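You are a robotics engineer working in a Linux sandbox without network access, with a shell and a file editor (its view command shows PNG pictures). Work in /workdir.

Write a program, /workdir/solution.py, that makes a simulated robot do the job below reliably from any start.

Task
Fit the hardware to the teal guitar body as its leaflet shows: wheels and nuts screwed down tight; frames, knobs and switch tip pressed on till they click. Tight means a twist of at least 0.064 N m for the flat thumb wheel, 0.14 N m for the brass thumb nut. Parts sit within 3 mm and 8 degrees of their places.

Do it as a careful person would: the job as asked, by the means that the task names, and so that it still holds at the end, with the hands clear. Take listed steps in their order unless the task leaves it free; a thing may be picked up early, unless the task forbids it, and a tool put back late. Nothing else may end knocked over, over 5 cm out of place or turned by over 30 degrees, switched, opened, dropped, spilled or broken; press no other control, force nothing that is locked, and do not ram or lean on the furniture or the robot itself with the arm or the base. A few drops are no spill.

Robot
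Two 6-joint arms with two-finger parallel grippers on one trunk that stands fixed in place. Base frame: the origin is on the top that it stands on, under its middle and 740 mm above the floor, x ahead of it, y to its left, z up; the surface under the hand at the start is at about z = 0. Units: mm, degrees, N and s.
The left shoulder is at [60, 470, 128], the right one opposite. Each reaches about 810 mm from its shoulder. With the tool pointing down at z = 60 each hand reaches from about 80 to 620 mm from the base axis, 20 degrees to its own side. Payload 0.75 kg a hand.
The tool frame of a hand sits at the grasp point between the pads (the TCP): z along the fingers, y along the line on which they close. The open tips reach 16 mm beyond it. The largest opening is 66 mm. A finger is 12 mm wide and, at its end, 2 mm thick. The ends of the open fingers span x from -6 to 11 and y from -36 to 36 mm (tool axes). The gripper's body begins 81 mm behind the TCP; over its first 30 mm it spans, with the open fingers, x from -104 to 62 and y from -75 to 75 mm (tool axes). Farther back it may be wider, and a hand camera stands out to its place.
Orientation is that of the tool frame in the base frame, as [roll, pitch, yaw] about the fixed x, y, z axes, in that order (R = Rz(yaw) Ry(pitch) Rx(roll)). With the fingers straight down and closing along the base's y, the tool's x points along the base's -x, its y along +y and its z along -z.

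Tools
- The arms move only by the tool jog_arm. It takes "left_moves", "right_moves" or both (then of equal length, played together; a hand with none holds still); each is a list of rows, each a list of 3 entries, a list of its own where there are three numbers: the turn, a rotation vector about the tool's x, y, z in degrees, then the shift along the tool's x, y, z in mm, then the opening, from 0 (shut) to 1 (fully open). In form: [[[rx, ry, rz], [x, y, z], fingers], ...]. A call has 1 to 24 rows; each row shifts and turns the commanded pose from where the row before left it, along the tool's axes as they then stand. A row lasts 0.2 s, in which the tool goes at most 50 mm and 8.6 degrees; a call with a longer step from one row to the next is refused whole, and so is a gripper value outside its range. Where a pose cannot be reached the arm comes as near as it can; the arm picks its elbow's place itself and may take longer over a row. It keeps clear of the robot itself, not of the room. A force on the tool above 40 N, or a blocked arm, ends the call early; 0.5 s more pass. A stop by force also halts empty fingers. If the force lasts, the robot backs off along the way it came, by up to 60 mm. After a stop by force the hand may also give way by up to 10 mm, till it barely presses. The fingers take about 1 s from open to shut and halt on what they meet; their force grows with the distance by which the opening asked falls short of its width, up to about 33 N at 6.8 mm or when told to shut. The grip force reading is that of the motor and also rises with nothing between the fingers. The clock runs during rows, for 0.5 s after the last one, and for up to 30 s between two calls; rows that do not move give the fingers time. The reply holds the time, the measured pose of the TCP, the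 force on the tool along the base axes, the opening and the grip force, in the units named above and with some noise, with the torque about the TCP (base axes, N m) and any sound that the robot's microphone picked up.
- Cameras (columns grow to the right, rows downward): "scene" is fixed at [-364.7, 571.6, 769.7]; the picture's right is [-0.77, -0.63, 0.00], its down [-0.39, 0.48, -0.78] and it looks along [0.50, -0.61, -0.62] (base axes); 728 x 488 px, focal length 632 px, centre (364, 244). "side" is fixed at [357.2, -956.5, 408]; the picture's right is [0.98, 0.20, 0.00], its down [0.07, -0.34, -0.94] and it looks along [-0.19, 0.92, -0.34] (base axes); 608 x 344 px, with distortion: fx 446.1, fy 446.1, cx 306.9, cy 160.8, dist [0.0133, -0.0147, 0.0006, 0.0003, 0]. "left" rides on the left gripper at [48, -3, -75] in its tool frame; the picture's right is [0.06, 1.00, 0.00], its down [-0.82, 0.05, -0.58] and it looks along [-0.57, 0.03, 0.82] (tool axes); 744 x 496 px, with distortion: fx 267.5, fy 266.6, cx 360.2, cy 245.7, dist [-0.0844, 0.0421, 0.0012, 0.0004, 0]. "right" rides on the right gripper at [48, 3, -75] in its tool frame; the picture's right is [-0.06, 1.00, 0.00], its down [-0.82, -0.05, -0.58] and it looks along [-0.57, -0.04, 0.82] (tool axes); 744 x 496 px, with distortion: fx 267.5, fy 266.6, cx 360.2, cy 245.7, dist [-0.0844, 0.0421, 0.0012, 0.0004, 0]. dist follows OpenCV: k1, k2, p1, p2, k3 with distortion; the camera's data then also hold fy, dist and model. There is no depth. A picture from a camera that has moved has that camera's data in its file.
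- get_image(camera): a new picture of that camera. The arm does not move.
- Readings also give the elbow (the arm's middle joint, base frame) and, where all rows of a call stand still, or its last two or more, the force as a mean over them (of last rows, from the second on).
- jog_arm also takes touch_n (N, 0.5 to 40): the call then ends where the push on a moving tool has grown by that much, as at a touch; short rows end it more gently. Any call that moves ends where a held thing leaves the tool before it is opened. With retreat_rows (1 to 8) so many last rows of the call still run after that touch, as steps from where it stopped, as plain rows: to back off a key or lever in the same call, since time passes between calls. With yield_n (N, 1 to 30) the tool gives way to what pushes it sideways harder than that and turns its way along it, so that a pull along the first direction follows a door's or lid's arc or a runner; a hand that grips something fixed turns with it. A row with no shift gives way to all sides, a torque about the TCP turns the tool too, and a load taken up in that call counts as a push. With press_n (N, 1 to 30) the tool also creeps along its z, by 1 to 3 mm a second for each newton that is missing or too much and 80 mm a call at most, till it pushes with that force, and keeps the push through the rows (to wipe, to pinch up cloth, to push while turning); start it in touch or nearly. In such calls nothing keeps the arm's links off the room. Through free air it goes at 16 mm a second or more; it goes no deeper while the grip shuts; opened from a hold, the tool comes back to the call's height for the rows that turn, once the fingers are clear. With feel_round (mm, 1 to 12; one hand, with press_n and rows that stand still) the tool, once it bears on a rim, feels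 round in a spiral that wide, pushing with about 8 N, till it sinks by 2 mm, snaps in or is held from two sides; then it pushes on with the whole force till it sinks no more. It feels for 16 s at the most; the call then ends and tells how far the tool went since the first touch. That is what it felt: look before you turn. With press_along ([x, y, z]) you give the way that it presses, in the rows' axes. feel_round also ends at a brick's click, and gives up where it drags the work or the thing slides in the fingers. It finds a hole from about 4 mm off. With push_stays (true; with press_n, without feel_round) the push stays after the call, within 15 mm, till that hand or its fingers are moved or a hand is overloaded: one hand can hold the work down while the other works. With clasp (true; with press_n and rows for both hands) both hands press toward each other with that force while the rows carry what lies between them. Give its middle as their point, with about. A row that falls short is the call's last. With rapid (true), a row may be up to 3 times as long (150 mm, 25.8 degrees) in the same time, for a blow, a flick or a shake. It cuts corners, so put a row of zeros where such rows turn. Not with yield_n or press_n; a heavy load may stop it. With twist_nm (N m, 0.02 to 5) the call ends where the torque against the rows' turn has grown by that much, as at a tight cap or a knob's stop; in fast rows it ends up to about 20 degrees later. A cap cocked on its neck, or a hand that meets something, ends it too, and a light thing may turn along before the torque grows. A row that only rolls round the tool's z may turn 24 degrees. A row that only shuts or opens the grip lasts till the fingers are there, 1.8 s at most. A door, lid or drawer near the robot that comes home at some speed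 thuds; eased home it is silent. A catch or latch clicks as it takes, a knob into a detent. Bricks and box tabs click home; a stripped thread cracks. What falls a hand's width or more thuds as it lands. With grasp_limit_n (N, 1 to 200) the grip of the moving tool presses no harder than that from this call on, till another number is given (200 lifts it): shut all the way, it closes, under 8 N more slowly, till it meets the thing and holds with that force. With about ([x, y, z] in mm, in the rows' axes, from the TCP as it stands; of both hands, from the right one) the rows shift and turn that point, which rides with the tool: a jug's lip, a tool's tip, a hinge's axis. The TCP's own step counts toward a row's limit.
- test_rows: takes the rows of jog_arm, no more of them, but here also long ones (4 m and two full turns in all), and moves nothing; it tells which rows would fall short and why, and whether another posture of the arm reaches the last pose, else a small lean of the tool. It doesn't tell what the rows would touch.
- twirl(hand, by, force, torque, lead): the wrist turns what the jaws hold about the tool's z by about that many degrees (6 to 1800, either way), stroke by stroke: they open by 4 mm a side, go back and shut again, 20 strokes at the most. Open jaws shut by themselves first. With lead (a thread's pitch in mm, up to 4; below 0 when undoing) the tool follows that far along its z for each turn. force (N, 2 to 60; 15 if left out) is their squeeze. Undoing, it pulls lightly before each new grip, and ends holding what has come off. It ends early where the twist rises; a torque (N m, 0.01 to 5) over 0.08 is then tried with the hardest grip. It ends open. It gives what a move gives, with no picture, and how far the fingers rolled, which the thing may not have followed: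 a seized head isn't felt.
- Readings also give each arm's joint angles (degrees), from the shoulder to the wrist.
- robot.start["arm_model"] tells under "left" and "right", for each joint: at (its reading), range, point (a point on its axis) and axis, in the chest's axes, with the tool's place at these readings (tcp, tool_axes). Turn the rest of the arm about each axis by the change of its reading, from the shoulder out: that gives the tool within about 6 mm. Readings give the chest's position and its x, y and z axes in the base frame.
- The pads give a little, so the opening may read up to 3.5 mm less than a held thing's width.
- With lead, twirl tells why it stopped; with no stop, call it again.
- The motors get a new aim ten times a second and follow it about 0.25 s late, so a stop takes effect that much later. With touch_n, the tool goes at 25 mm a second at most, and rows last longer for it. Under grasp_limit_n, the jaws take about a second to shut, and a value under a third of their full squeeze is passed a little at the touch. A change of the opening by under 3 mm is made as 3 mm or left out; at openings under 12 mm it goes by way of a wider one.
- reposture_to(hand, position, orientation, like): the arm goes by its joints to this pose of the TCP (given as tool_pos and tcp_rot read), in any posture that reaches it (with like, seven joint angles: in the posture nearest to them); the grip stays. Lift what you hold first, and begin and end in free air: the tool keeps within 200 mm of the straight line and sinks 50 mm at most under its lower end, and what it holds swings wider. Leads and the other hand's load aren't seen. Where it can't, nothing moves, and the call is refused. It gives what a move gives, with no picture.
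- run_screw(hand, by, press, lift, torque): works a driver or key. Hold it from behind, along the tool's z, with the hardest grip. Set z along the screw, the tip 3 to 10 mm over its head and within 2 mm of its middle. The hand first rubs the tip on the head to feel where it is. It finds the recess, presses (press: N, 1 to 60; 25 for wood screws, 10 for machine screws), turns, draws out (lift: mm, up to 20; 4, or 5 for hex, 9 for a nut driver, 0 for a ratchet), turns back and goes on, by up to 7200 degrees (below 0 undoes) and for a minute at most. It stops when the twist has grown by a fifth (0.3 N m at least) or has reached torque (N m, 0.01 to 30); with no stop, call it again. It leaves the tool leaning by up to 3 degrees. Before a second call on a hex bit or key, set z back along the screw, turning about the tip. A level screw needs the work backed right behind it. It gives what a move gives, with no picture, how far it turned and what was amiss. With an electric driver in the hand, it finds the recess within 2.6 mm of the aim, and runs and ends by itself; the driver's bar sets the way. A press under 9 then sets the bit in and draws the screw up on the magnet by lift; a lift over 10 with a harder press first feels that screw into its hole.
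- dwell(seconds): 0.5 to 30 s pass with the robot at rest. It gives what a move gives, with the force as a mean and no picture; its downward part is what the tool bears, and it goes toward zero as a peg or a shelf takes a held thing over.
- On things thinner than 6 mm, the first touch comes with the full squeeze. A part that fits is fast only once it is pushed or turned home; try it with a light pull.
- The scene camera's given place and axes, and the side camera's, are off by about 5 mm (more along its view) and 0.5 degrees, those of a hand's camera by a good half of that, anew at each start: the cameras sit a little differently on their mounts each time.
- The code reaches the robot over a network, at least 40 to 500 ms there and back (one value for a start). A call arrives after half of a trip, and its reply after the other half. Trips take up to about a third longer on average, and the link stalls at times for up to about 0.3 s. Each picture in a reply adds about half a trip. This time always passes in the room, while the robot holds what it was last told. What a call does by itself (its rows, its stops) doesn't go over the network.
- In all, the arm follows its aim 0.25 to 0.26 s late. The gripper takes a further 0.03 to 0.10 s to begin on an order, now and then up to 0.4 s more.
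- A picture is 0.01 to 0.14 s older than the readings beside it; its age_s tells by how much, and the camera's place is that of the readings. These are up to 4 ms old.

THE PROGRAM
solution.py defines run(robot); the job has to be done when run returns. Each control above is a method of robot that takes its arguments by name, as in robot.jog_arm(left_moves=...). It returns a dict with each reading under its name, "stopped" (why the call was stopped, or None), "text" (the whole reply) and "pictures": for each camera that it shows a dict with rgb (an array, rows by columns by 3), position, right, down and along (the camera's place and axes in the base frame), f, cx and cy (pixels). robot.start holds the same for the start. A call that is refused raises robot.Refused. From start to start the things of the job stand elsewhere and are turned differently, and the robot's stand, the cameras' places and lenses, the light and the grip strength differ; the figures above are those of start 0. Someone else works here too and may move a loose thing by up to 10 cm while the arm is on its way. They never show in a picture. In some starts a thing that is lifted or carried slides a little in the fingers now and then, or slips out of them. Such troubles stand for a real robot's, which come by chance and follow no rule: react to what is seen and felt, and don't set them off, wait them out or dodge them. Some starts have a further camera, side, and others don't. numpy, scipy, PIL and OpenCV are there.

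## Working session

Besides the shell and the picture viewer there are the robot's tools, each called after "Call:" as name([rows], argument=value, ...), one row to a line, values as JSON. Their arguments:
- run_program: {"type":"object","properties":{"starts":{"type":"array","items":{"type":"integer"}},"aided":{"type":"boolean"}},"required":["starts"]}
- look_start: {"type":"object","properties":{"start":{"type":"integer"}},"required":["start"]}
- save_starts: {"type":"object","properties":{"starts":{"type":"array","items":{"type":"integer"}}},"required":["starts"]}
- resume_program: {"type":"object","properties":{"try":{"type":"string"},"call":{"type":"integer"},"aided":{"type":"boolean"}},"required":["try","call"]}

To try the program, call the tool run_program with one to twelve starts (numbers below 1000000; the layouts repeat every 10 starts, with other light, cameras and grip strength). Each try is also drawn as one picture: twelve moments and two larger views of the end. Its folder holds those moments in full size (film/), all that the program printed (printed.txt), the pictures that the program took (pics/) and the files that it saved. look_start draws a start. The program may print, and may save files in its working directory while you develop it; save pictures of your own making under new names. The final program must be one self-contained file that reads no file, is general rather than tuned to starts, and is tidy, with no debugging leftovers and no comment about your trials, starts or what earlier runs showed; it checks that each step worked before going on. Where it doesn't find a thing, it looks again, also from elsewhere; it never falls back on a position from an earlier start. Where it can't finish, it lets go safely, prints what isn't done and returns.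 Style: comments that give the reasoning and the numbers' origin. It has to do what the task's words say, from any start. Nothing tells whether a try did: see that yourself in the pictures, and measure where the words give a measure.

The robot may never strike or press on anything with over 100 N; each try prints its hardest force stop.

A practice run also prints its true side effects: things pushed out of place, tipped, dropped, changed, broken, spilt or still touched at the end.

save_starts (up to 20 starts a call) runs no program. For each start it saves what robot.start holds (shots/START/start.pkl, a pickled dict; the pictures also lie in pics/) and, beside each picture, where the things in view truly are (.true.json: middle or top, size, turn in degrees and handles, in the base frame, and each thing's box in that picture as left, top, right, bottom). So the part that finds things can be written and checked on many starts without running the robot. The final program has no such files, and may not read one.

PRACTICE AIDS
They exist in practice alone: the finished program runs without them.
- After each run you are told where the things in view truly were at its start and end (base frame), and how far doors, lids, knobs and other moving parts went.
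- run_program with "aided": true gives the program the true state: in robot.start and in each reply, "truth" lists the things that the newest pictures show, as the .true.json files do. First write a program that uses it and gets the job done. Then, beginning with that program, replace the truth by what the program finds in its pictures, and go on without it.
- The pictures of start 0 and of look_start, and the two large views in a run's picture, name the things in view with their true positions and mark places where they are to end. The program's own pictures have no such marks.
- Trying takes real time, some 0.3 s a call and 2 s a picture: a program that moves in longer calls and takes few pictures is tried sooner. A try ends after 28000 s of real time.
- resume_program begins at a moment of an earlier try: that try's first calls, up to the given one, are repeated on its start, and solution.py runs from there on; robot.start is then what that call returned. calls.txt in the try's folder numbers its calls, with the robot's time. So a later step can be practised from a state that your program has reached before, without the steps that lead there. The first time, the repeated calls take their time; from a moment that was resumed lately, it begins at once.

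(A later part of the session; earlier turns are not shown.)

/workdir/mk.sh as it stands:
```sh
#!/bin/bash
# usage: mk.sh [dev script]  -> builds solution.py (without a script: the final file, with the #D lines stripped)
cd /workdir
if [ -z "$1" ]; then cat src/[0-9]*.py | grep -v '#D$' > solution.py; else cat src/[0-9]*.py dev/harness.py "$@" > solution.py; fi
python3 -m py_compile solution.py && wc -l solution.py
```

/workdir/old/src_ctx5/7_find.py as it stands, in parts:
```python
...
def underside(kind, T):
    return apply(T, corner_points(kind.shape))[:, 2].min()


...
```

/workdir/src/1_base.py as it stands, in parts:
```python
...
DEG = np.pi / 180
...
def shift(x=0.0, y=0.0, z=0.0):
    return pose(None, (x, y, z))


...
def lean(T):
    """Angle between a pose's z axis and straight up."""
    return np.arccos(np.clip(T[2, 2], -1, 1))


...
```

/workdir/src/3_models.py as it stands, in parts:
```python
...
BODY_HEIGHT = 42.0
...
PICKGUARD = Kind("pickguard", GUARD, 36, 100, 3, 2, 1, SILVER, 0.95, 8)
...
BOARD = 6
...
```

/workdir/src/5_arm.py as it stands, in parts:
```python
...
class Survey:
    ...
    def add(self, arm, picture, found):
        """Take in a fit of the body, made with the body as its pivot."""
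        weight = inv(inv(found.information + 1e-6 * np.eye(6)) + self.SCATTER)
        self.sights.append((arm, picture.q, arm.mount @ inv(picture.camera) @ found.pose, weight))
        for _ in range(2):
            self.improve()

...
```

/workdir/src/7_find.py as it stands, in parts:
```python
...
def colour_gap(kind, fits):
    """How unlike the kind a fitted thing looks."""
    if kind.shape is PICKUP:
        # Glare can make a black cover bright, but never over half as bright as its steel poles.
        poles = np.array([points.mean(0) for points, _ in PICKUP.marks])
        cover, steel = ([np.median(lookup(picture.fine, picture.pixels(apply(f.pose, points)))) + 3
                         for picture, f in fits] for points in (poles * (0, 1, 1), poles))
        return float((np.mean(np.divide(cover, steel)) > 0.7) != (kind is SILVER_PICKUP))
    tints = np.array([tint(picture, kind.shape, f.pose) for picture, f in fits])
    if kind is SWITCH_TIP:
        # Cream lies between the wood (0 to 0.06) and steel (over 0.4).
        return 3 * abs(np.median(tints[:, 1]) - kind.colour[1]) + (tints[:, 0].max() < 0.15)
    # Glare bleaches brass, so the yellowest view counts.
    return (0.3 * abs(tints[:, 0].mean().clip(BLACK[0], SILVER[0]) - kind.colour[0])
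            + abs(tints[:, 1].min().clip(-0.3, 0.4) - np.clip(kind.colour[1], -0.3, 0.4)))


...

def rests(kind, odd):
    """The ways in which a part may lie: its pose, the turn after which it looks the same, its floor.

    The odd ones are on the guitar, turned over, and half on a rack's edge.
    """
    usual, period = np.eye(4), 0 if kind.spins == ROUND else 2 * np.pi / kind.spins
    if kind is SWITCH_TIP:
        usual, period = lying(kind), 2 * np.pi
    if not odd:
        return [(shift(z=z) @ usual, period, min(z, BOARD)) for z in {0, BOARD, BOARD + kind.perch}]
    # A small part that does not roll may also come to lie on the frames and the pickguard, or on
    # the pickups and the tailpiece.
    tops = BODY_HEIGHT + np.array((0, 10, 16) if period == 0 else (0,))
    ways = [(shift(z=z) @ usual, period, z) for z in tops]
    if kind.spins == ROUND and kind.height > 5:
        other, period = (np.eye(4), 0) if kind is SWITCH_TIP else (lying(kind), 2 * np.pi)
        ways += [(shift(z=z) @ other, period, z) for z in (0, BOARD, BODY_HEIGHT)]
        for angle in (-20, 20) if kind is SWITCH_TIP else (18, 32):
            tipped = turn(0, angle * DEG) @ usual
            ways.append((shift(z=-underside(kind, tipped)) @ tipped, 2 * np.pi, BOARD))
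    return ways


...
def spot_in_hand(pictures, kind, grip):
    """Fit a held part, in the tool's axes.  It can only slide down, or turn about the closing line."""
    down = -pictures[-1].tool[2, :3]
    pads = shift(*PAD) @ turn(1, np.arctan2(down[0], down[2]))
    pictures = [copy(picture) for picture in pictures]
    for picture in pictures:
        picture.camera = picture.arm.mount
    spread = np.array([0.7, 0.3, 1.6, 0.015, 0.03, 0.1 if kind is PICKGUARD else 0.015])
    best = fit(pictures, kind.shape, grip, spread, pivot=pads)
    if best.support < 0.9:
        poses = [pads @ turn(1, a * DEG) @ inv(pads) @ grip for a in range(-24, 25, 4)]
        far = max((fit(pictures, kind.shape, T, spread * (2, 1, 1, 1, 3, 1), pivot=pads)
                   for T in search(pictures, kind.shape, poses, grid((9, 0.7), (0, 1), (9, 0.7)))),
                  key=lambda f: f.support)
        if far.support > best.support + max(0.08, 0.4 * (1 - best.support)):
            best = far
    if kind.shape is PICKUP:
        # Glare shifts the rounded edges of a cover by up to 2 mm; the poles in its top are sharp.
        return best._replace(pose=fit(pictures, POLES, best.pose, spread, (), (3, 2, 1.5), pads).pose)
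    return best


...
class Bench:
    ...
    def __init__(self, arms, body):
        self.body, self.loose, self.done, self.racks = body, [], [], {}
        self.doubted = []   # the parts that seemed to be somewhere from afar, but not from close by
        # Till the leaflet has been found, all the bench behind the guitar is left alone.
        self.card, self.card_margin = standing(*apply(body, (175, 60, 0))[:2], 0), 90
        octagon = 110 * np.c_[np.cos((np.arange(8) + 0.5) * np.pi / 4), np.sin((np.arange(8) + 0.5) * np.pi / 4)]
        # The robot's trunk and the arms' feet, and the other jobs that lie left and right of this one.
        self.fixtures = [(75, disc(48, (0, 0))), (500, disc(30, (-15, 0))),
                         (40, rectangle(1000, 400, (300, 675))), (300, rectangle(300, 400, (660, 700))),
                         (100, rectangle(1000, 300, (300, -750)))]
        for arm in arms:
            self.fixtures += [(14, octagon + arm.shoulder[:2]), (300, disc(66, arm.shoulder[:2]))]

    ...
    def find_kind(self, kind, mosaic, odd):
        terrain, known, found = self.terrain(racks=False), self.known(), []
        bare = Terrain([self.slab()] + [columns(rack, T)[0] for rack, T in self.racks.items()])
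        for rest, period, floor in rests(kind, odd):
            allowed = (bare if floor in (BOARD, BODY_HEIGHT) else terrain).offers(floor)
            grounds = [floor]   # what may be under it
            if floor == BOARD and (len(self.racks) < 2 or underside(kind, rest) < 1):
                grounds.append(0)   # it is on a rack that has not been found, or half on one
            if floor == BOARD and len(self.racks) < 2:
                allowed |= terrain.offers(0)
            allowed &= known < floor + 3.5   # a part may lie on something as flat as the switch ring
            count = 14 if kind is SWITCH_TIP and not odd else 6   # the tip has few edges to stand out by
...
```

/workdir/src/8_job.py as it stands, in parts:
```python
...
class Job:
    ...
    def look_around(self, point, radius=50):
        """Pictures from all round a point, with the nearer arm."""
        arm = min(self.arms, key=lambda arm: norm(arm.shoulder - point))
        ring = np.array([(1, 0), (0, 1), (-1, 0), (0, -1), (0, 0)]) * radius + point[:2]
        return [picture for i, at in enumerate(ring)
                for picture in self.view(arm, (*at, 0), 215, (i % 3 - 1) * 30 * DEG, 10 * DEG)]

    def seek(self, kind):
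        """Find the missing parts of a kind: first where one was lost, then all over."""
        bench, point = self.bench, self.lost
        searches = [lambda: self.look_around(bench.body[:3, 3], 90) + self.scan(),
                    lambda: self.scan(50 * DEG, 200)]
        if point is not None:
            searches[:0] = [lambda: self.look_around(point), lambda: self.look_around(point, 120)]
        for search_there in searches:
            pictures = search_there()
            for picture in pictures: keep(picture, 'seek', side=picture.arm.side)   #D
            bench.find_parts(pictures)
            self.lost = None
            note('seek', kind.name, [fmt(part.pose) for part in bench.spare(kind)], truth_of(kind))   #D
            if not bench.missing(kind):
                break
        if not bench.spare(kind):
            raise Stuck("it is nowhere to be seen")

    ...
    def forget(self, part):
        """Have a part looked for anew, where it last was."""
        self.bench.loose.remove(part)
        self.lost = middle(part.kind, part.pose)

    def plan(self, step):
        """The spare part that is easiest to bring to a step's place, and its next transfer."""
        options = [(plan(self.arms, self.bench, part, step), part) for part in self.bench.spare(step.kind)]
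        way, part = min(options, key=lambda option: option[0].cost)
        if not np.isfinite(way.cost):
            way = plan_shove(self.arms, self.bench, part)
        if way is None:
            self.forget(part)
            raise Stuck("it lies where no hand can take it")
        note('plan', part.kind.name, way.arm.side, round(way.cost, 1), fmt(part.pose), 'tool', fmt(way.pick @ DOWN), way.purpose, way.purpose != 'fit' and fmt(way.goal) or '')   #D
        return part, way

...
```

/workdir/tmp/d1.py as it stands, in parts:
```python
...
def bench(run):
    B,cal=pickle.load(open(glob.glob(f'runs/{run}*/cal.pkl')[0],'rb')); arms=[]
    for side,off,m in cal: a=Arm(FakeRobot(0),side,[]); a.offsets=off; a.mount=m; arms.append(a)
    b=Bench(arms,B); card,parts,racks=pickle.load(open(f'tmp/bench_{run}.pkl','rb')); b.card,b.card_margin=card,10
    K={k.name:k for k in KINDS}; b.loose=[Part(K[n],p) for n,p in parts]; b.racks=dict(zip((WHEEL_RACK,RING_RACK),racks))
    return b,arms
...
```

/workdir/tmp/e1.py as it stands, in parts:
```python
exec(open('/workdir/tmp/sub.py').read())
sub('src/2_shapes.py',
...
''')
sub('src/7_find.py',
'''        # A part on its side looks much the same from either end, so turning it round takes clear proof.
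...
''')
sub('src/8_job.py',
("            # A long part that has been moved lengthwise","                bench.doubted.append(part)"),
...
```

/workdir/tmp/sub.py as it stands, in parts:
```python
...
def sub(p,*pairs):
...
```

```bash
cd /workdir; cat tmp/t32.py; cat tmp/t33.py; cat tmp/t31.py; cat tmp/s.sh
```

```text
exec(open('/workdir/tmp/ld.py').read())
import itertools
# replay the tip's seeks of run 026
for run in sys.argv[1:]:
    d=glob.glob(f'runs/{run}*')[0]
    B,cal=pickle.load(open(d+'/cal.pkl','rb')); n=int(d.split('start')[1])
    arms=[Arm(FakeRobot(n%20),s,[]) for s in ('right','left')]
    K=[k for k in kept(run) if k['tag']=='seek' and k['n']>780]
    for nn,ks in itertools.groupby(K,key=lambda k:k['n']):
        bench=Bench(arms,B); bench.done=STEPS[:12]
        for kind in (BLACK_KNOB,GOLD_KNOB): bench.missing=lambda kind,b=bench:(1-len(b.spare(kind)) if kind is SWITCH_TIP else 0)
        P=[picof(k) for k in ks]
        if len(P)>12 and 'all' not in os.environ.get('O',''): continue
        out=[]; note=lambda *a: out.append(' '.join(map(str,a[2:]))) if 'cand' in a[0] else None
        bench.find_parts(P); print(run,nn,len(P),[fmt(p.pose) for p in bench.loose],out)
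exec(open('/workdir/tmp/ld.py').read())
import itertools
for run,at in (('026_start64',(507.7,-421.9)),('026_start75',(269.7,301)),('026_start80',(450,-420.2)),('026_start80',(148.5,1)),('026_start81',(149.3,57.6)),('026_start82',(148.7,2)),('026_start87',(150.8,58.6)),('026_start89',(508.4,-419.4))):
    K=[k for k in kept(run) if k['tag']=='seek' and k['n']>780]
    c=0
    for nn,ks in itertools.groupby(K,key=lambda k:k['n']):
        P=[picof(k) for k in ks]
        T,s,fits=appraise(P,TIP,shift(*at,0))
        if fits and s>.5 and c<3:
            c+=1; print(run,nn,'%.2f'%(s/.82),[np.round(tint(p,TIP,f.pose),2).tolist() for p,f in fits])
exec(open('/workdir/tmp/ld.py').read())
# in-hand fits of the tip
for d in sorted(glob.glob('runs/026*')):
    B,cal=pickle.load(open(d+'/cal.pkl','rb')); mounts={s:m for s,o,m in cal}
    for k in kept(d[5:]):
        if k['tag']=='align' and norm((inv(k['B'])@k['P'])[:2,3]-SWITCH)<12 and (inv(k['B'])@k['P'])[2,3]>22 and k['n']>850:
            p=picof(k); p.arm=type('A',(),dict(mount=inv(p.tool)@p.camera))
            r=[spot_in_hand([p]*n,SWITCH_TIP,k['G']) for n in (1,3)]
            print(d[-7:],k['n'],'old',fv(inv(k['G'])@inv(p.tool)@k['P'])[:18],*[fv(inv(k['G'])@f.pose)[:18]+' %.2f'%f.support for f in r])
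#!/bin/bash
# compact per-step summary: s.sh RUN
python3 - "$@" <<'P'
import sys,re,glob
for d in sorted(glob.glob(f'/workdir/runs/{sys.argv[1]}*')):
    out=[]; cur=None; L=open(d+'/notes.txt').read().split('\n')
    for l in L:
        m=re.match(r'\[(\d+)\] +(.*)',l)
        if not m:
            if 'Error' in l or 'Trouble:' in l: out.append(' !!'+l[:150])
            continue
        n,t=m.groups(); w=t.split()
        if w[0]=='=====': out.append(f' |{w[1]}' if w[1]!=cur else ''); cur=w[1]
        elif w[0]=='TROUBLE': out.append(f' @{n}!{re.sub(r"stopped in row .*?: ","",t[8:])[:28]}!')
        elif w[0] in('felt','reset','seek','shoved'): out.append({'felt':'f','reset':'r','seek':'s','shoved':'V'}[w[0]])
        elif t.startswith('put down'): out.append('P')
        elif w[0]=='missing' and w[1]!='[]': out.append(' '+t)
        elif w[0]=='real': out.append(' '+t)
        elif w[0]=='REFUSED': out.append(' REFUSED')
    print(d.split('/')[-1]+':'+''.join(out))
P
```

```bash
cd /workdir; python3 - <<'E'
exec(open('tmp/sub.py').read())
sub('src/7_find.py',
'''    spread = np.array([0.7, 0.3, 1.6, 0.015, 0.03, 0.1 if kind is PICKGUARD else 0.015])
''','''    spread = np.array([0.7, 0.3, 1.6, 0.015, 0.03, 0.1 if kind is PICKGUARD else 0.015])
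    spread /= np.sqrt(len(pictures))   # they all show it from one side, and so err alike
''',
'''        # Cream lies between the wood (0 to 0.06) and steel (over 0.4).
        return 3 * abs(np.median(tints[:, 1]) - kind.colour[1]) + (tints[:, 0].max() < 0.15)
''','''        # Cream lies between the wood (0 to 0.06) and steel (over 0.4).  Upright, it shows its shady side.
        bright, blue = kind.colour if lean(fits[0][1].pose) > 45 * DEG else (0.1, 0.18)
        return 3 * abs(np.median(tints[:, 1]) - blue) + (tints[:, 0].max() < bright - 0.25)
''',
'''def rests(kind, odd):
    """The ways in which a part may lie: its pose, the turn after which it looks the same, its floor.

    The odd ones are on the guitar, turned over, and half on a rack's edge.
    """''','''def rests(kind, odd, fallen):
    """The ways in which a part may lie: its pose, the turn after which it looks the same, its floor.

    The odd ones are turned over, half on a rack's edge and, for one that has fallen, on the guitar.
    """''',
'''            ways.append((shift(z=-underside(kind, tipped)) @ tipped, 2 * np.pi, BOARD))
    return ways
''','''            ways.append((shift(z=-underside(kind, tipped)) @ tipped, 2 * np.pi, BOARD))
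    return [way for way in ways if fallen or way[2] < BODY_HEIGHT]
''',
'''        self.doubted = []   # the parts that seemed to be somewhere from afar, but not from close by
''','''        self.doubted = []     # the parts that seemed to be somewhere from afar, but not from close by
        self.fallen = set()   # the kinds of which one has gone missing higher up than the guitar's top
''',
'in rests(kind, odd):','in rests(kind, odd, kind in self.fallen):')
sub('src/8_job.py',
'''        if point is not None:
            searches[:0] = [lambda: self.look_around(point), lambda: self.look_around(point, 120)]
''','''        if point is not None:
            searches[:0] = [lambda: self.look_around(point), lambda: self.look_around(point, 120)]
            if point[2] > BODY_HEIGHT:
                bench.fallen.add(kind)
''',
'''        if way is None:
            self.forget(part)
''','''        if way is None:
            self.bench.doubted.append(part)
            self.forget(part)
''')
E
grep -n "rests(" src/*.py tmp/*.py dev/*.py | head; grep -n "BODY_HEIGHT =" src/*; grep -n "BODY_HEIGHT," src/3_models.py; cat tmp/ld.py; ./mk.sh dev/all.py; python3 tmp/t32.py 026_start64 026_start75 026_start82 026_start89 | cut -c1-400
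```

```text
src/7_find.py:146:def rests(kind, odd, fallen):
src/7_find.py:380:        for rest, period, floor in rests(kind, odd, kind in self.fallen):
tmp/e1.py:46:'''def rests(kind, odd):''',
tmp/e1.py:55:def rests(kind, odd):''',
src/3_models.py:7:BODY_HEIGHT = 42.0
import pickle,glob,sys,time,os
os.chdir('/workdir')
for f in sorted(glob.glob('src/[0-9]*.py')): exec(compile(open(f).read(),f,'exec'))
exec(open('dev/harness.py').read())
class FakeRobot:
    def __init__(s,n=0): s.start=pickle.load(open(f'shots/{n}/start.pkl','rb'))
def log(run): return pickle.load(open(glob.glob(f'runs/{run}*/log.pkl')[0],'rb'))
def kept(run): return pickle.load(open(glob.glob(f'runs/{run}*/kept.pkl')[0],'rb'))
def picof(k):
    p=Picture(k['data'],k['camera']);f=k['free'];p.free=(255*(f if f.ndim==2 else np.unpackbits(f).reshape(p.free.shape))).astype(np.uint8);p.tool=k['tool'];p.q=k['q'];return p
def mont(ims, cols, name='tmp/a.png'):
    h=max(i.shape[0] for i in ims); ww=max(i.shape[1] for i in ims)
    M=np.zeros(((len(ims)+cols-1)//cols*h,cols*ww,3),np.uint8)
    for k,i in enumerate(ims): M[k//cols*h:k//cols*h+i.shape[0],k%cols*ww:k%cols*ww+i.shape[1]]=i
    cv2.imwrite(name,M)
FakeRobot.dwell=lambda s,**k:s.start
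FakeRobot.get_image=lambda s,**k:s.start
SCANS=['017_start0']+[f'018_start{n}' for n in (11,2,13,4,15,6,17,8,19)]
def scanset(run):
    """pictures re-located with the final calibration, body, truth"""
    import json
    B,cal=pickle.load(open(glob.glob(f'runs/{run}*/cal.pkl')[0],'rb')); arms={}
    n=int(run.split('start')[1])
    for side,off,m in cal: a=arms[side]=Arm(FakeRobot(n%20),side,[]); a.offsets=off; a.mount=m
    P=[];T={}
    for k in kept(run):
        for t in k['truth'] or []: T[(t['name'],tuple(t['centre']))]=t
        if k['tag']=='scene': continue
        p=picof(k); p.side=k['side']; p.tag=k['tag']; arms[p.side].locate(p); P.append(p)
    return P,B,list(T.values()),arms
2419 solution.py
026_start64 861 5 [] []
026_start64 876 5 ['(507.7 -421.9 -0.1|-0.0 -0.0 -0.0)'] ['(507.7 -421.9 -0.1|-0.0 -0.0 -0.0) 0.89 0.18 1.2 4', '(508.3 -421.8 5.9|0.0 0.0 0.0) 0.81 0.21 3.2 4']
026_start64 1039 5 [] []
026_start64 1053 4 [] []
026_start75 974 5 [] []
026_start75 989 5 ['(269.7 301.5 -0.0|-0.0 -0.0 -0.0)'] ['(387.4 112.4 6.2|89.9 0.0 -17.6) 0.62 3.66 0.0 1', '(269.7 301.5 -0.0|-0.0 -0.0 -0.0) 0.81 0.21 0.7 4', '(429.5 188.4 6.0|-0.1 -0.0 0.1) 0.79 0.42 0.0 1', '(432.0 231.4 6.0|70.0 0.0 98.6) 0.69 1.69 1.4 2']
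026_start75 1009 5 ['(268.7 299.0 -0.1|0.2 0.2 -0.0)'] ['(266.8 310.5 6.4|90.0 0.0 10.0) 0.94 1.67 0.0 1', '(268.7 299.0 -0.1|0.2 0.2 -0.0) 1.08 0.17 0.0 1']
026_start75 1029 5 [] ['(213.8 -361.4 6.3|90.0 -0.0 60.1) 0.71 5.34 0.0 1', '(231.6 -371.7 6.3|90.0 0.0 -121.3) 0.69 5.49 0.0 1', '(215.5 -354.8 12.3|90.0 -0.0 60.6) 0.71 5.36 0.0 1', '(232.7 -371.2 11.4|109.9 0.0 -122.8) 0.77 5.53 0.0 1']
026_start75 1044 5 [] []
026_start75 1159 5 [] ['(144.8 -278.5 6.3|90.0 0.0 60.0) 0.71 5.46 0.0 1', '(148.1 -273.2 12.3|90.0 0.0 60.1) 0.75 5.47 0.0 1']
026_start75 1174 5 [] []
026_start75 1300 5 [] ['(457.5 185.0 6.2|90.0 0.0 -89.9) 0.57 2.82 1.3 3', '(431.5 217.2 6.0|69.9 -0.0 69.3) 0.71 1.96 0.5 4', '(486.7 100.7 6.0|70.0 0.0 -107.5) 0.74 4.68 4.9 3']
026_start75 1323 5 [] []
026_start75 1342 5 [] ['(214.3 -353.5 12.3|90.0 -0.0 60.2) 0.71 5.31 0.0 1', '(215.5 -354.9 12.1|90.0 0.0 61.5) 0.75 5.32 0.0 1']
026_start75 1357 5 [] []
026_start75 1482 5 [] []
026_start75 1513 5 [] []
026_start82 869 5 [] []
026_start82 887 5 ['(148.7 2.0 -0.0|0.0 0.0 0.0)'] ['(487.2 99.3 6.4|90.0 -0.0 -64.0) 0.69 3.71 3.6 3', '(148.7 2.0 -0.0|0.0 0.0 0.0) 1.0 0.19 0.0 1', '(150.3 2.5 5.9|-0.0 0.2 -0.0) 0.97 0.18 0.0 1']
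026_start82 917 5 [] ['(486.6 98.8 6.2|90.0 0.0 -64.2) 0.73 3.34 3.2 3', '(471.2 93.2 0.2|-0.0 -0.0 -0.1) 0.69 1.67 2.9 3']
026_start82 946 5 ['(148.5 2.2 -0.1|0.1 0.1 -0.0)'] ['(483.0 97.4 6.4|90.0 0.0 -120.9) 0.54 4.9 4.4 3', '(148.5 2.2 -0.1|0.1 0.1 -0.0) 0.94 0.14 0.0 1', '(150.3 1.7 5.9|0.1 0.3 -0.0) 0.84 0.13 0.0 1']
026_start82 970 5 ['(148.5 2.0 -0.0|0.1 0.0 -0.0)'] ['(479.2 103.7 12.3|90.0 0.0 -63.9) 0.7 4.81 2.3 3', '(148.5 2.0 -0.0|0.1 0.0 -0.0) 1.05 0.17 0.0 1', '(463.0 110.5 0.0|0.0 0.0 -0.1) 0.53 5.16 3.6 3', '(150.3 1.9 5.8|0.1 0.2 0.0) 0.96 0.14 0.0 1', '(483.3 114.3 5.9|70.0 -0.0 -65.0) 0.74 3.77 7.5 3']
026_start82 991 5 [] ['(464.3 105.3 6.2|0.0 -0.0 -0.4) 0.7 4.49 4.8 3']
026_start82 1013 5 ['(148.7 2.1 -0.0|0.1 0.0 0.0)'] ['(148.7 2.1 -0.0|0.1 0.0 0.0) 1.06 0.17 0.0 1', '(150.7 2.0 5.9|0.0 0.2 -0.0) 0.94 0.15 0.0 1', '(156.0 1.8 5.9|70.0 0.0 -92.7) 0.81 1.76 0.0 1']
026_start82 1042 5 [] ['(480.8 104.1 12.3|90.0 0.0 -91.4) 0.74 4.88 5.5 3']
026_start82 1071 5 [] []
026_start82 1086 5 ['(148.8 2.0 -0.0|0.2 -0.1 0.0)'] ['(148.8 2.0 -0.0|0.2 -0.1 0.0) 0.8 0.11 0.0 1', '(149.0 2.8 6.0|0.1 -0.1 0.0) 0.75 0.09 0.0 1']
026_start89 1228 5 [] ['(461.4 95.4 0.2|0.0 -0.0 -0.3) 0.55 3.46 2.1 3']
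026_start89 1243 5 ['(518.7 185.2 6.4|90.0 -0.0 -2.4)'] ['(518.7 185.2 6.4|90.0 -0.0 -2.4) 0.7 0.15 1.9 4']
026_start89 1260 5 [] []
026_start89 1276 5 [] []
026_start89 1403 5 ['(154.7 -329.6 6.2|90.0 0.0 103.6)'] ['(154.7 -329.6 6.2|90.0 0.0 103.6) 0.79 0.25 0.5 4']
026_start89 1443 5 ['(507.9 -419.8 -0.0|0.0 -0.0 -0.0)'] ['(507.9 -419.8 -0.0|0.0 -0.0 -0.0) 0.68 0.14 0.4 4']
026_start89 1458 5 ['(508.4 -419.4 -0.0|-0.0 -0.0 -0.0)'] ['(266.2 -297.9 6.3|90.0 -0.0 -62.2) 0.69 5.49 0.0 1', '(310.9 -277.8 12.3|90.0 -0.0 -61.8) 0.71 5.36 0.0 1', '(266.9 -299.9 12.2|90.0 -0.0 -47.3) 0.69 5.65 0.0 1', '(508.4 -419.4 -0.0|-0.0 -0.0 -0.0) 0.83 0.21 0.7 4', '(508.2 -418.2 5.9|-0.1 -0.0 0.0) 0.76 0.23 3.1 4']
026_start89 1534 5 [] ['(293.9 -285.6 12.3|90.0 -0.0 104.1) 0.69 5.38 0.0 1', '(312.8 -277.8 12.4|90.0 0.0 -61.9) 0.71 5.6 0.0 1']
026_start89 1582 5 [] ['(293.9 -279.5 12.3|90.0 -0.0 179.2) 0.77 3.74 3.6 4']
026_start89 1602 5 [] ['(299.7 -279.8 6.3|90.0 -0.0 179.1) 0.75 3.83 2.8 4', '(302.9 -259.0 6.2|90.0 0.0 -16.7) 0.72 4.8 2.9 4', '(295.7 -258.3 12.3|90.0 -0.0 -0.3) 0.73 3.78 3.6 4', '(294.8 -279.8 12.2|90.0 -0.0 179.1) 0.76 3.78 2.5 4']
```

Call:
run_program(starts=[75,82,89,90,91,93,94,96], aided=true)

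```text
start 75: the program ran to its end; ended at 1642 s after 1166 calls; force stops 0; side effects: none; picture: runs/027_start75/film.png
truly, at the start (base frame, mm): silver pickup middle [330.0, 239.0, 17.0], turned -125.0 degrees; black pickup middle [316.0, 393.0, 17.0], turned -52.0 degrees; silver bridge middle [131.0, -138.0, 7.0], turned 157.0 degrees; black tailpiece middle [515.0, -398.0, 6.0], turned 144.0 degrees; black switch ring middle [438.0, 228.0, 16.0], turned -88.0 degrees; white pickguard middle [433.0, 333.0, 16.0], turned -88.0 degrees; cream pickup frame middle [585.0, 360.0, 5.0], turned -134.0 degrees; cream pickup frame middle [147.0, 273.0, 5.0], turned 6.0 degrees; flat thumb wheel middle [365.0, -305.0, 15.0], turned -90.0 degrees; brass thumb nut middle [333.0, -441.0, 10.0], turned 66.0 degrees; flat thumb wheel middle [420.0, -305.0, 15.0], turned -90.0 degrees; brass thumb nut middle [523.0, -179.0, 6.0], turned -91.0 degrees; gold guitar knob middle [221.0, -373.0, 8.0], turned 99.0 degrees; gold guitar knob middle [154.0, -292.0, 8.0], turned 107.0 degrees; black guitar knob middle [213.0, -268.0, 8.0], turned -172.0 degrees; black guitar knob middle [261.0, -317.0, 8.0], turned 140.0 degrees
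truly, at the end (base frame, mm): silver pickup middle [340.0, 27.0, 41.0], turned -90.0 degrees; black pickup middle [338.0, -59.0, 41.0], turned 91.0 degrees; silver bridge middle [338.0, -106.0, 59.0], turned 90.0 degrees; black tailpiece middle [337.0, -154.0, 51.0], turned 89.0 degrees; black switch ring middle [430.0, 96.0, 44.0], turned -43.0 degrees; white pickguard middle [264.0, 42.0, 51.0], turned -91.0 degrees; cream pickup frame middle [338.0, -59.0, 47.0], turned -89.0 degrees; cream pickup frame middle [339.0, 27.0, 47.0], turned 89.0 degrees; flat thumb wheel middle [375.0, -105.0, 49.0], turned -65.0 degrees; brass thumb nut middle [296.0, -153.0, 63.0], turned 96.0 degrees; flat thumb wheel middle [301.0, -105.0, 49.0], turned -54.0 degrees; brass thumb nut middle [378.0, -154.0, 63.0], turned -130.0 degrees; gold guitar knob middle [228.0, -94.0, 52.0], turned 174.0 degrees; gold guitar knob middle [248.0, -48.0, 52.0], turned 150.0 degrees; black guitar knob middle [230.0, -143.0, 52.0], turned -114.0 degrees; black guitar knob middle [254.0, -188.0, 52.0], turned -176.0 degrees

start 82: the program ran to its end; ended at 1593 s after 1094 calls; force stops 0; side effects: none; picture: runs/027_start82/film.png
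truly, at the start (base frame, mm): silver pickup middle [120.0, 267.0, 17.0], turned -97.0 degrees; black pickup middle [390.0, 264.0, 17.0], turned 2.0 degrees; silver bridge middle [71.0, -316.0, 7.0], turned -71.0 degrees; black tailpiece middle [250.0, -329.0, 6.0], turned -86.0 degrees; black switch ring middle [496.0, 251.0, 16.0], turned -88.0 degrees; white pickguard middle [489.0, 356.0, 16.0], turned -88.0 degrees; cream pickup frame middle [109.0, -3.0, 5.0], turned -113.0 degrees; cream pickup frame middle [276.0, 237.0, 5.0], turned -67.0 degrees; flat thumb wheel middle [365.0, -305.0, 15.0], turned -90.0 degrees; brass thumb nut middle [328.0, -373.0, 6.0], turned 16.0 degrees; flat thumb wheel middle [420.0, -305.0, 15.0], turned -90.0 degrees; brass thumb nut middle [180.0, -263.0, 6.0], turned -74.0 degrees; gold guitar knob middle [521.0, -454.0, 8.0], turned 127.0 degrees; gold guitar knob middle [136.0, -186.0, 8.0], turned -154.0 degrees; black guitar knob middle [545.0, -348.0, 8.0], turned 35.0 degrees; black guitar knob middle [183.0, -383.0, 8.0], turned 148.0 degrees
truly, at the end (base frame, mm): silver pickup middle [339.0, 28.0, 41.0], turned -90.0 degrees; black pickup middle [339.0, -59.0, 41.0], turned -90.0 degrees; silver bridge middle [338.0, -105.0, 59.0], turned -90.0 degrees; black tailpiece middle [338.0, -154.0, 51.0], turned -90.0 degrees; black switch ring middle [430.0, 97.0, 44.0], turned -43.0 degrees; white pickguard middle [263.0, 42.0, 51.0], turned -91.0 degrees; cream pickup frame middle [339.0, -59.0, 47.0], turned -90.0 degrees; cream pickup frame middle [339.0, 27.0, 47.0], turned -90.0 degrees; flat thumb wheel middle [375.0, -105.0, 49.0], turned -68.0 degrees; brass thumb nut middle [379.0, -153.0, 63.0], turned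 51.0 degrees; flat thumb wheel middle [301.0, -105.0, 49.0], turned -53.0 degrees; brass thumb nut middle [297.0, -153.0, 63.0], turned -90.0 degrees; gold guitar knob middle [249.0, -48.0, 52.0], turned -173.0 degrees; gold guitar knob middle [229.0, -94.0, 52.0], turned 162.0 degrees; black guitar knob middle [231.0, -143.0, 52.0], turned 94.0 degrees; black guitar knob middle [255.0, -189.0, 52.0], turned 12.0 degrees

start 89: the program ran to its end; ended at 1418 s after 1088 calls; force stops 0; side effects: none; picture: runs/027_start89/film.png
truly, at the start (base frame, mm): silver pickup middle [64.0, 274.0, 17.0], turned 21.0 degrees; black pickup middle [87.0, 90.0, 17.0], turned -35.0 degrees; silver bridge middle [501.0, -380.0, 7.0], turned 24.0 degrees; black tailpiece middle [116.0, -132.0, 6.0], turned 70.0 degrees; black switch ring middle [504.0, 257.0, 16.0], turned -111.0 degrees; white pickguard middle [540.0, 356.0, 16.0], turned -111.0 degrees; cream pickup frame middle [289.0, 254.0, 5.0], turned 94.0 degrees; cream pickup frame middle [240.0, 384.0, 5.0], turned 112.0 degrees; flat thumb wheel middle [334.0, -330.0, 15.0], turned -94.0 degrees; brass thumb nut middle [319.0, -426.0, 12.0], turned 142.0 degrees; flat thumb wheel middle [388.0, -333.0, 15.0], turned -94.0 degrees; brass thumb nut middle [386.0, -266.0, 6.0], turned -103.0 degrees; gold guitar knob middle [257.0, -292.0, 8.0], turned -178.0 degrees; gold guitar knob middle [303.0, -266.0, 8.0], turned -24.0 degrees; black guitar knob middle [478.0, -459.0, 8.0], turned -63.0 degrees; black guitar knob middle [140.0, -280.0, 8.0], turned -59.0 degrees
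truly, at the end (base frame, mm): silver pickup middle [340.0, 27.0, 41.0], turned 90.0 degrees; black pickup middle [339.0, -58.0, 41.0], turned 91.0 degrees; silver bridge middle [340.0, -105.0, 59.0], turned 90.0 degrees; black tailpiece middle [340.0, -153.0, 51.0], turned 90.0 degrees; black switch ring middle [429.0, 98.0, 44.0], turned -67.0 degrees; white pickguard middle [264.0, 42.0, 51.0], turned -91.0 degrees; cream pickup frame middle [340.0, 28.0, 47.0], turned 90.0 degrees; cream pickup frame middle [340.0, -58.0, 47.0], turned -88.0 degrees; flat thumb wheel middle [303.0, -104.0, 49.0], turned -52.0 degrees; brass thumb nut middle [381.0, -152.0, 63.0], turned -129.0 degrees; flat thumb wheel middle [377.0, -104.0, 49.0], turned -67.0 degrees; brass thumb nut middle [299.0, -152.0, 63.0], turned -107.0 degrees; gold guitar knob middle [250.0, -48.0, 52.0], turned -118.0 degrees; gold guitar knob middle [230.0, -94.0, 52.0], turned -45.0 degrees; black guitar knob middle [233.0, -143.0, 52.0], turned -4.0 degrees; black guitar knob middle [257.0, -188.0, 52.0], turned -41.0 degrees

start 90: the program ran to its end; ended at 1414 s after 1077 calls; force stops 0; side effects: none; picture: runs/027_start90/film.png
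truly, at the start (base frame, mm): silver pickup middle [85.0, 195.0, 17.0], turned 68.0 degrees; black pickup middle [299.0, 231.0, 17.0], turned -29.0 degrees; silver bridge middle [535.0, -346.0, 7.0], turned 93.0 degrees; black tailpiece middle [77.0, -309.0, 6.0], turned -106.0 degrees; black switch ring middle [432.0, 236.0, 16.0], turned -91.0 degrees; white pickguard middle [432.0, 341.0, 16.0], turned -91.0 degrees; cream pickup frame middle [195.0, 278.0, 5.0], turned -61.0 degrees; cream pickup frame middle [315.0, 328.0, 5.0], turned -68.0 degrees; flat thumb wheel middle [363.0, -298.0, 15.0], turned -94.0 degrees; brass thumb nut middle [266.0, -422.0, 6.0], turned -98.0 degrees; flat thumb wheel middle [418.0, -302.0, 15.0], turned -94.0 degrees; brass thumb nut middle [332.0, -426.0, 12.0], turned 137.0 degrees; gold guitar knob middle [191.0, -454.0, 8.0], turned -104.0 degrees; gold guitar knob middle [245.0, -258.0, 8.0], turned -179.0 degrees; black guitar knob middle [138.0, -103.0, 8.0], turned 57.0 degrees; black guitar knob middle [520.0, -270.0, 8.0], turned 73.0 degrees
truly, at the end (base frame, mm): silver pickup middle [339.0, 28.0, 41.0], turned -89.0 degrees; black pickup middle [339.0, -58.0, 41.0], turned 91.0 degrees; silver bridge middle [339.0, -105.0, 59.0], turned 90.0 degrees; black tailpiece middle [339.0, -153.0, 51.0], turned -90.0 degrees; black switch ring middle [430.0, 97.0, 44.0], turned -46.0 degrees; white pickguard middle [264.0, 42.0, 51.0], turned -90.0 degrees; cream pickup frame middle [339.0, -58.0, 47.0], turned 92.0 degrees; cream pickup frame middle [339.0, 28.0, 47.0], turned -89.0 degrees; flat thumb wheel middle [376.0, -104.0, 49.0], turned -76.0 degrees; brass thumb nut middle [380.0, -152.0, 63.0], turned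 -85.0 degrees; flat thumb wheel middle [302.0, -104.0, 49.0], turned -63.0 degrees; brass thumb nut middle [298.0, -152.0, 63.0], turned 158.0 degrees; gold guitar knob middle [229.0, -94.0, 52.0], turned -102.0 degrees; gold guitar knob middle [249.0, -48.0, 52.0], turned -167.0 degrees; black guitar knob middle [256.0, -188.0, 52.0], turned 116.0 degrees; black guitar knob middle [232.0, -143.0, 52.0], turned 164.0 degrees

start 91: the program ran to its end; ended at 1863 s after 1143 calls; force stops 0; side effects: none; picture: runs/027_start91/film.png
truly, at the start (base frame, mm): silver pickup middle [317.0, 229.0, 17.0], turned -28.0 degrees; black pickup middle [203.0, 268.0, 17.0], turned -9.0 degrees; silver bridge middle [135.0, -21.0, 7.0], turned 168.0 degrees; black tailpiece middle [255.0, -274.0, 6.0], turned -74.0 degrees; black switch ring middle [450.0, 240.0, 16.0], turned -90.0 degrees; white pickguard middle [449.0, 345.0, 16.0], turned -90.0 degrees; cream pickup frame middle [558.0, 315.0, 5.0], turned 170.0 degrees; cream pickup frame middle [294.0, 336.0, 5.0], turned -142.0 degrees; flat thumb wheel middle [355.0, -311.0, 15.0], turned -92.0 degrees; brass thumb nut middle [544.0, -247.0, 6.0], turned -36.0 degrees; flat thumb wheel middle [410.0, -313.0, 15.0], turned -92.0 degrees; brass thumb nut middle [72.0, -254.0, 6.0], turned 99.0 degrees; gold guitar knob middle [604.0, -350.0, 8.0], turned -155.0 degrees; gold guitar knob middle [47.0, -192.0, 8.0], turned -124.0 degrees; black guitar knob middle [133.0, -267.0, 8.0], turned -155.0 degrees; black guitar knob middle [521.0, -364.0, 8.0], turned -93.0 degrees
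truly, at the end (base frame, mm): silver pickup middle [339.0, 28.0, 41.0], turned 90.0 degrees; black pickup middle [340.0, -58.0, 41.0], turned -89.0 degrees; silver bridge middle [339.0, -105.0, 59.0], turned -90.0 degrees; black tailpiece middle [339.0, -153.0, 51.0], turned -90.0 degrees; black switch ring middle [429.0, 97.0, 44.0], turned -44.0 degrees; white pickguard middle [264.0, 42.0, 51.0], turned -91.0 degrees; cream pickup frame middle [340.0, -58.0, 47.0], turned 92.0 degrees; cream pickup frame middle [340.0, 28.0, 47.0], turned -90.0 degrees; flat thumb wheel middle [376.0, -105.0, 49.0], turned -67.0 degrees; brass thumb nut middle [380.0, -153.0, 63.0], turned 83.0 degrees; flat thumb wheel middle [302.0, -104.0, 49.0], turned -54.0 degrees; brass thumb nut middle [298.0, -152.0, 63.0], turned 133.0 degrees; gold guitar knob middle [250.0, -48.0, 52.0], turned 25.0 degrees; gold guitar knob middle [229.0, -94.0, 52.0], turned -47.0 degrees; black guitar knob middle [256.0, -188.0, 52.0], turned -126.0 degrees; black guitar knob middle [232.0, -143.0, 52.0], turned -47.0 degrees

start 93: the program ran to its end; ended at 1537 s after 1117 calls; force stops 0; side effects: none; picture: runs/027_start93/film.png
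truly, at the start (base frame, mm): silver pickup middle [136.0, 221.0, 17.0], turned -84.0 degrees; black pickup middle [259.0, 302.0, 17.0], turned -7.0 degrees; silver bridge middle [537.0, -322.0, 7.0], turned -69.0 degrees; black tailpiece middle [242.0, -353.0, 6.0], turned -96.0 degrees; black switch ring middle [435.0, 235.0, 16.0], turned -93.0 degrees; white pickguard middle [438.0, 340.0, 16.0], turned -93.0 degrees; cream pickup frame middle [345.0, 242.0, 5.0], turned -91.0 degrees; cream pickup frame middle [566.0, 279.0, 5.0], turned 84.0 degrees; flat thumb wheel middle [365.0, -305.0, 15.0], turned -90.0 degrees; brass thumb nut middle [283.0, -399.0, 6.0], turned 103.0 degrees; flat thumb wheel middle [420.0, -305.0, 15.0], turned -90.0 degrees; brass thumb nut middle [231.0, -453.0, 6.0], turned 74.0 degrees; gold guitar knob middle [133.0, -142.0, 8.0], turned 61.0 degrees; gold guitar knob middle [291.0, -302.0, 8.0], turned -88.0 degrees; black guitar knob middle [9.0, -281.0, 8.0], turned -73.0 degrees; black guitar knob middle [36.0, -175.0, 8.0], turned -143.0 degrees
truly, at the end (base frame, mm): silver pickup middle [338.0, 27.0, 41.0], turned -91.0 degrees; black pickup middle [337.0, -60.0, 41.0], turned -90.0 degrees; silver bridge middle [337.0, -107.0, 59.0], turned -91.0 degrees; black tailpiece middle [336.0, -155.0, 51.0], turned -91.0 degrees; black switch ring middle [429.0, 95.0, 44.0], turned -50.0 degrees; white pickguard middle [263.0, 41.0, 51.0], turned -91.0 degrees; cream pickup frame middle [338.0, -60.0, 47.0], turned 91.0 degrees; cream pickup frame middle [339.0, 26.0, 47.0], turned 89.0 degrees; flat thumb wheel middle [374.0, -106.0, 49.0], turned -71.0 degrees; brass thumb nut middle [296.0, -154.0, 63.0], turned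 128.0 degrees; flat thumb wheel middle [300.0, -106.0, 49.0], turned -53.0 degrees; brass thumb nut middle [377.0, -155.0, 63.0], turned 94.0 degrees; gold guitar knob middle [227.0, -95.0, 52.0], turned 16.0 degrees; gold guitar knob middle [248.0, -49.0, 52.0], turned -59.0 degrees; black guitar knob middle [253.0, -189.0, 52.0], turned -73.0 degrees; black guitar knob middle [230.0, -144.0, 52.0], turned -128.0 degrees

start 94: the program ran to its end; ended at 1766 s after 995 calls; force stops 0; side effects: none; picture: runs/027_start94/film.png
truly, at the start (base frame, mm): silver pickup middle [112.0, 203.0, 17.0], turned 78.0 degrees; black pickup middle [263.0, 373.0, 17.0], turned -59.0 degrees; silver bridge middle [294.0, -290.0, 7.0], turned -63.0 degrees; black tailpiece middle [552.0, -360.0, 6.0], turned 5.0 degrees; black switch ring middle [479.0, 267.0, 16.0], turned -116.0 degrees; white pickguard middle [524.0, 362.0, 16.0], turned -116.0 degrees; cream pickup frame middle [354.0, 309.0, 5.0], turned 6.0 degrees; cream pickup frame middle [218.0, 280.0, 5.0], turned 65.0 degrees; flat thumb wheel middle [381.0, -333.0, 15.0], turned -91.0 degrees; brass thumb nut middle [206.0, -387.0, 6.0], turned 111.0 degrees; flat thumb wheel middle [436.0, -333.0, 15.0], turned -91.0 degrees; brass thumb nut middle [437.0, -433.0, 12.0], turned 139.0 degrees; gold guitar knob middle [118.0, -204.0, 8.0], turned 89.0 degrees; gold guitar knob middle [45.0, -307.0, 8.0], turned 28.0 degrees; black guitar knob middle [312.0, -416.0, 8.0], turned 13.0 degrees; black guitar knob middle [152.0, -317.0, 8.0], turned 23.0 degrees
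truly, at the end (base frame, mm): silver pickup middle [340.0, 28.0, 41.0], turned -90.0 degrees; black pickup middle [340.0, -58.0, 41.0], turned 91.0 degrees; silver bridge middle [340.0, -105.0, 59.0], turned -90.0 degrees; black tailpiece middle [340.0, -153.0, 51.0], turned 90.0 degrees; black switch ring middle [430.0, 98.0, 44.0], turned 139.0 degrees; white pickguard middle [264.0, 42.0, 51.0], turned -91.0 degrees; cream pickup frame middle [340.0, -58.0, 47.0], turned -88.0 degrees; cream pickup frame middle [340.0, 28.0, 47.0], turned 90.0 degrees; flat thumb wheel middle [377.0, -104.0, 49.0], turned -65.0 degrees; brass thumb nut middle [381.0, -152.0, 63.0], turned 106.0 degrees; flat thumb wheel middle [303.0, -104.0, 49.0], turned -52.0 degrees; brass thumb nut middle [299.0, -152.0, 63.0], turned 125.0 degrees; gold guitar knob middle [250.0, -48.0, 52.0], turned 180.0 degrees; gold guitar knob middle [230.0, -94.0, 52.0], turned 74.0 degrees; black guitar knob middle [233.0, -143.0, 52.0], turned 72.0 degrees; black guitar knob middle [257.0, -188.0, 52.0], turned 38.0 degrees

start 96: the program ran to its end; ended at 1528 s after 1119 calls; force stops 0; side effects: none; picture: runs/027_start96/film.png
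truly, at the start (base frame, mm): silver pickup middle [227.0, 369.0, 17.0], turned 91.0 degrees; black pickup middle [566.0, 329.0, 17.0], turned 13.0 degrees; silver bridge middle [89.0, -123.0, 7.0], turned 156.0 degrees; black tailpiece middle [322.0, -268.0, 6.0], turned -101.0 degrees; black switch ring middle [367.0, 238.0, 16.0], turned -116.0 degrees; white pickguard middle [411.0, 333.0, 16.0], turned -116.0 degrees; cream pickup frame middle [113.0, 111.0, 5.0], turned -130.0 degrees; cream pickup frame middle [69.0, 235.0, 5.0], turned -50.0 degrees; flat thumb wheel middle [362.0, -347.0, 15.0], turned -82.0 degrees; brass thumb nut middle [516.0, -291.0, 6.0], turned -20.0 degrees; flat thumb wheel middle [416.0, -339.0, 15.0], turned -82.0 degrees; brass thumb nut middle [556.0, -419.0, 6.0], turned -85.0 degrees; gold guitar knob middle [155.0, -223.0, 8.0], turned -96.0 degrees; gold guitar knob middle [285.0, -445.0, 8.0], turned -165.0 degrees; black guitar knob middle [27.0, -316.0, 8.0], turned 139.0 degrees; black guitar knob middle [267.0, -354.0, 8.0], turned -40.0 degrees
truly, at the end (base frame, mm): silver pickup middle [339.0, 26.0, 41.0], turned 90.0 degrees; black pickup middle [338.0, -59.0, 41.0], turned 90.0 degrees; silver bridge middle [338.0, -106.0, 59.0], turned 90.0 degrees; black tailpiece middle [336.0, -154.0, 51.0], turned -91.0 degrees; black switch ring middle [429.0, 95.0, 44.0], turned -42.0 degrees; white pickguard middle [264.0, 42.0, 51.0], turned -92.0 degrees; cream pickup frame middle [338.0, -60.0, 47.0], turned 90.0 degrees; cream pickup frame middle [339.0, 26.0, 47.0], turned 91.0 degrees; flat thumb wheel middle [374.0, -106.0, 49.0], turned -69.0 degrees; brass thumb nut middle [377.0, -154.0, 63.0], turned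 108.0 degrees; flat thumb wheel middle [300.0, -105.0, 49.0], turned -54.0 degrees; brass thumb nut middle [295.0, -153.0, 63.0], turned -42.0 degrees; gold guitar knob middle [248.0, -48.0, 52.0], turned -93.0 degrees; gold guitar knob middle [227.0, -94.0, 52.0], turned -106.0 degrees; black guitar knob middle [253.0, -188.0, 52.0], turned 134.0 degrees; black guitar knob middle [229.0, -143.0, 52.0], turned 3.0 degrees
```

```bash
cd /workdir; tmp/s.sh 027; for d in runs/027*; do echo $d; cat $d/printed.txt | tail -5; done
```

```text
027_start75: |0 |1 |2 |3 |4 |5 |6 |7Vs |8P |9P |10 |11 |12PPP |13 |14 |15 |16 real 1009 cpu 98
027_start82: |0 |1f |2 |3P |4 |5 |6s |7 |8 |9P |10 |11 |12PPP |13f |14 |15f |16 real 982 cpu 88
027_start89: |0Vs |1 |2 |3 |4 |5 |6s |7 @506!the held thing left the tool!s |8 |9 |10 |11 |12VsPP |13 |14 |15f |16 real 940 cpu 90
027_start90: |0 |1 |2 |3 |4 |5 |6Vs |7 |8 |9 |10f |11 |12PPPf |13 |14 |15 |16 real 874 cpu 81
027_start91: |0 |1 |2 |3s |4 |5 |6 |7Vs |8P |9P |10 |11 |12PPPf |13 |14f |15 |16P real 1102 cpu 101
027_start93: |0 |1 |2 |3 |4 |5 |6 |7 |8 |9 |10 |11 |12sVsPPrf @916!it did not go onto its place!f |13P |14Pf |15 |16 real 978 cpu 85
027_start94: |0 |1 |2 |3 |4 |5 |6 |7 |8 |9 |10f |11f |12 @773!the hand met something on it!sPP |13f |14 |15f |16 real 1024 cpu 80
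027_start96: missing ['switch tip'] |0 |1 |2 |3P |4 |5 |6ss |7Vs |8 |9P |10f |11f |12PP |13 |14P |15 |16 real 968 cpu 98
runs/027_start75
runs/027_start82
runs/027_start89
runs/027_start90
runs/027_start91
runs/027_start93
runs/027_start94
runs/027_start96
```

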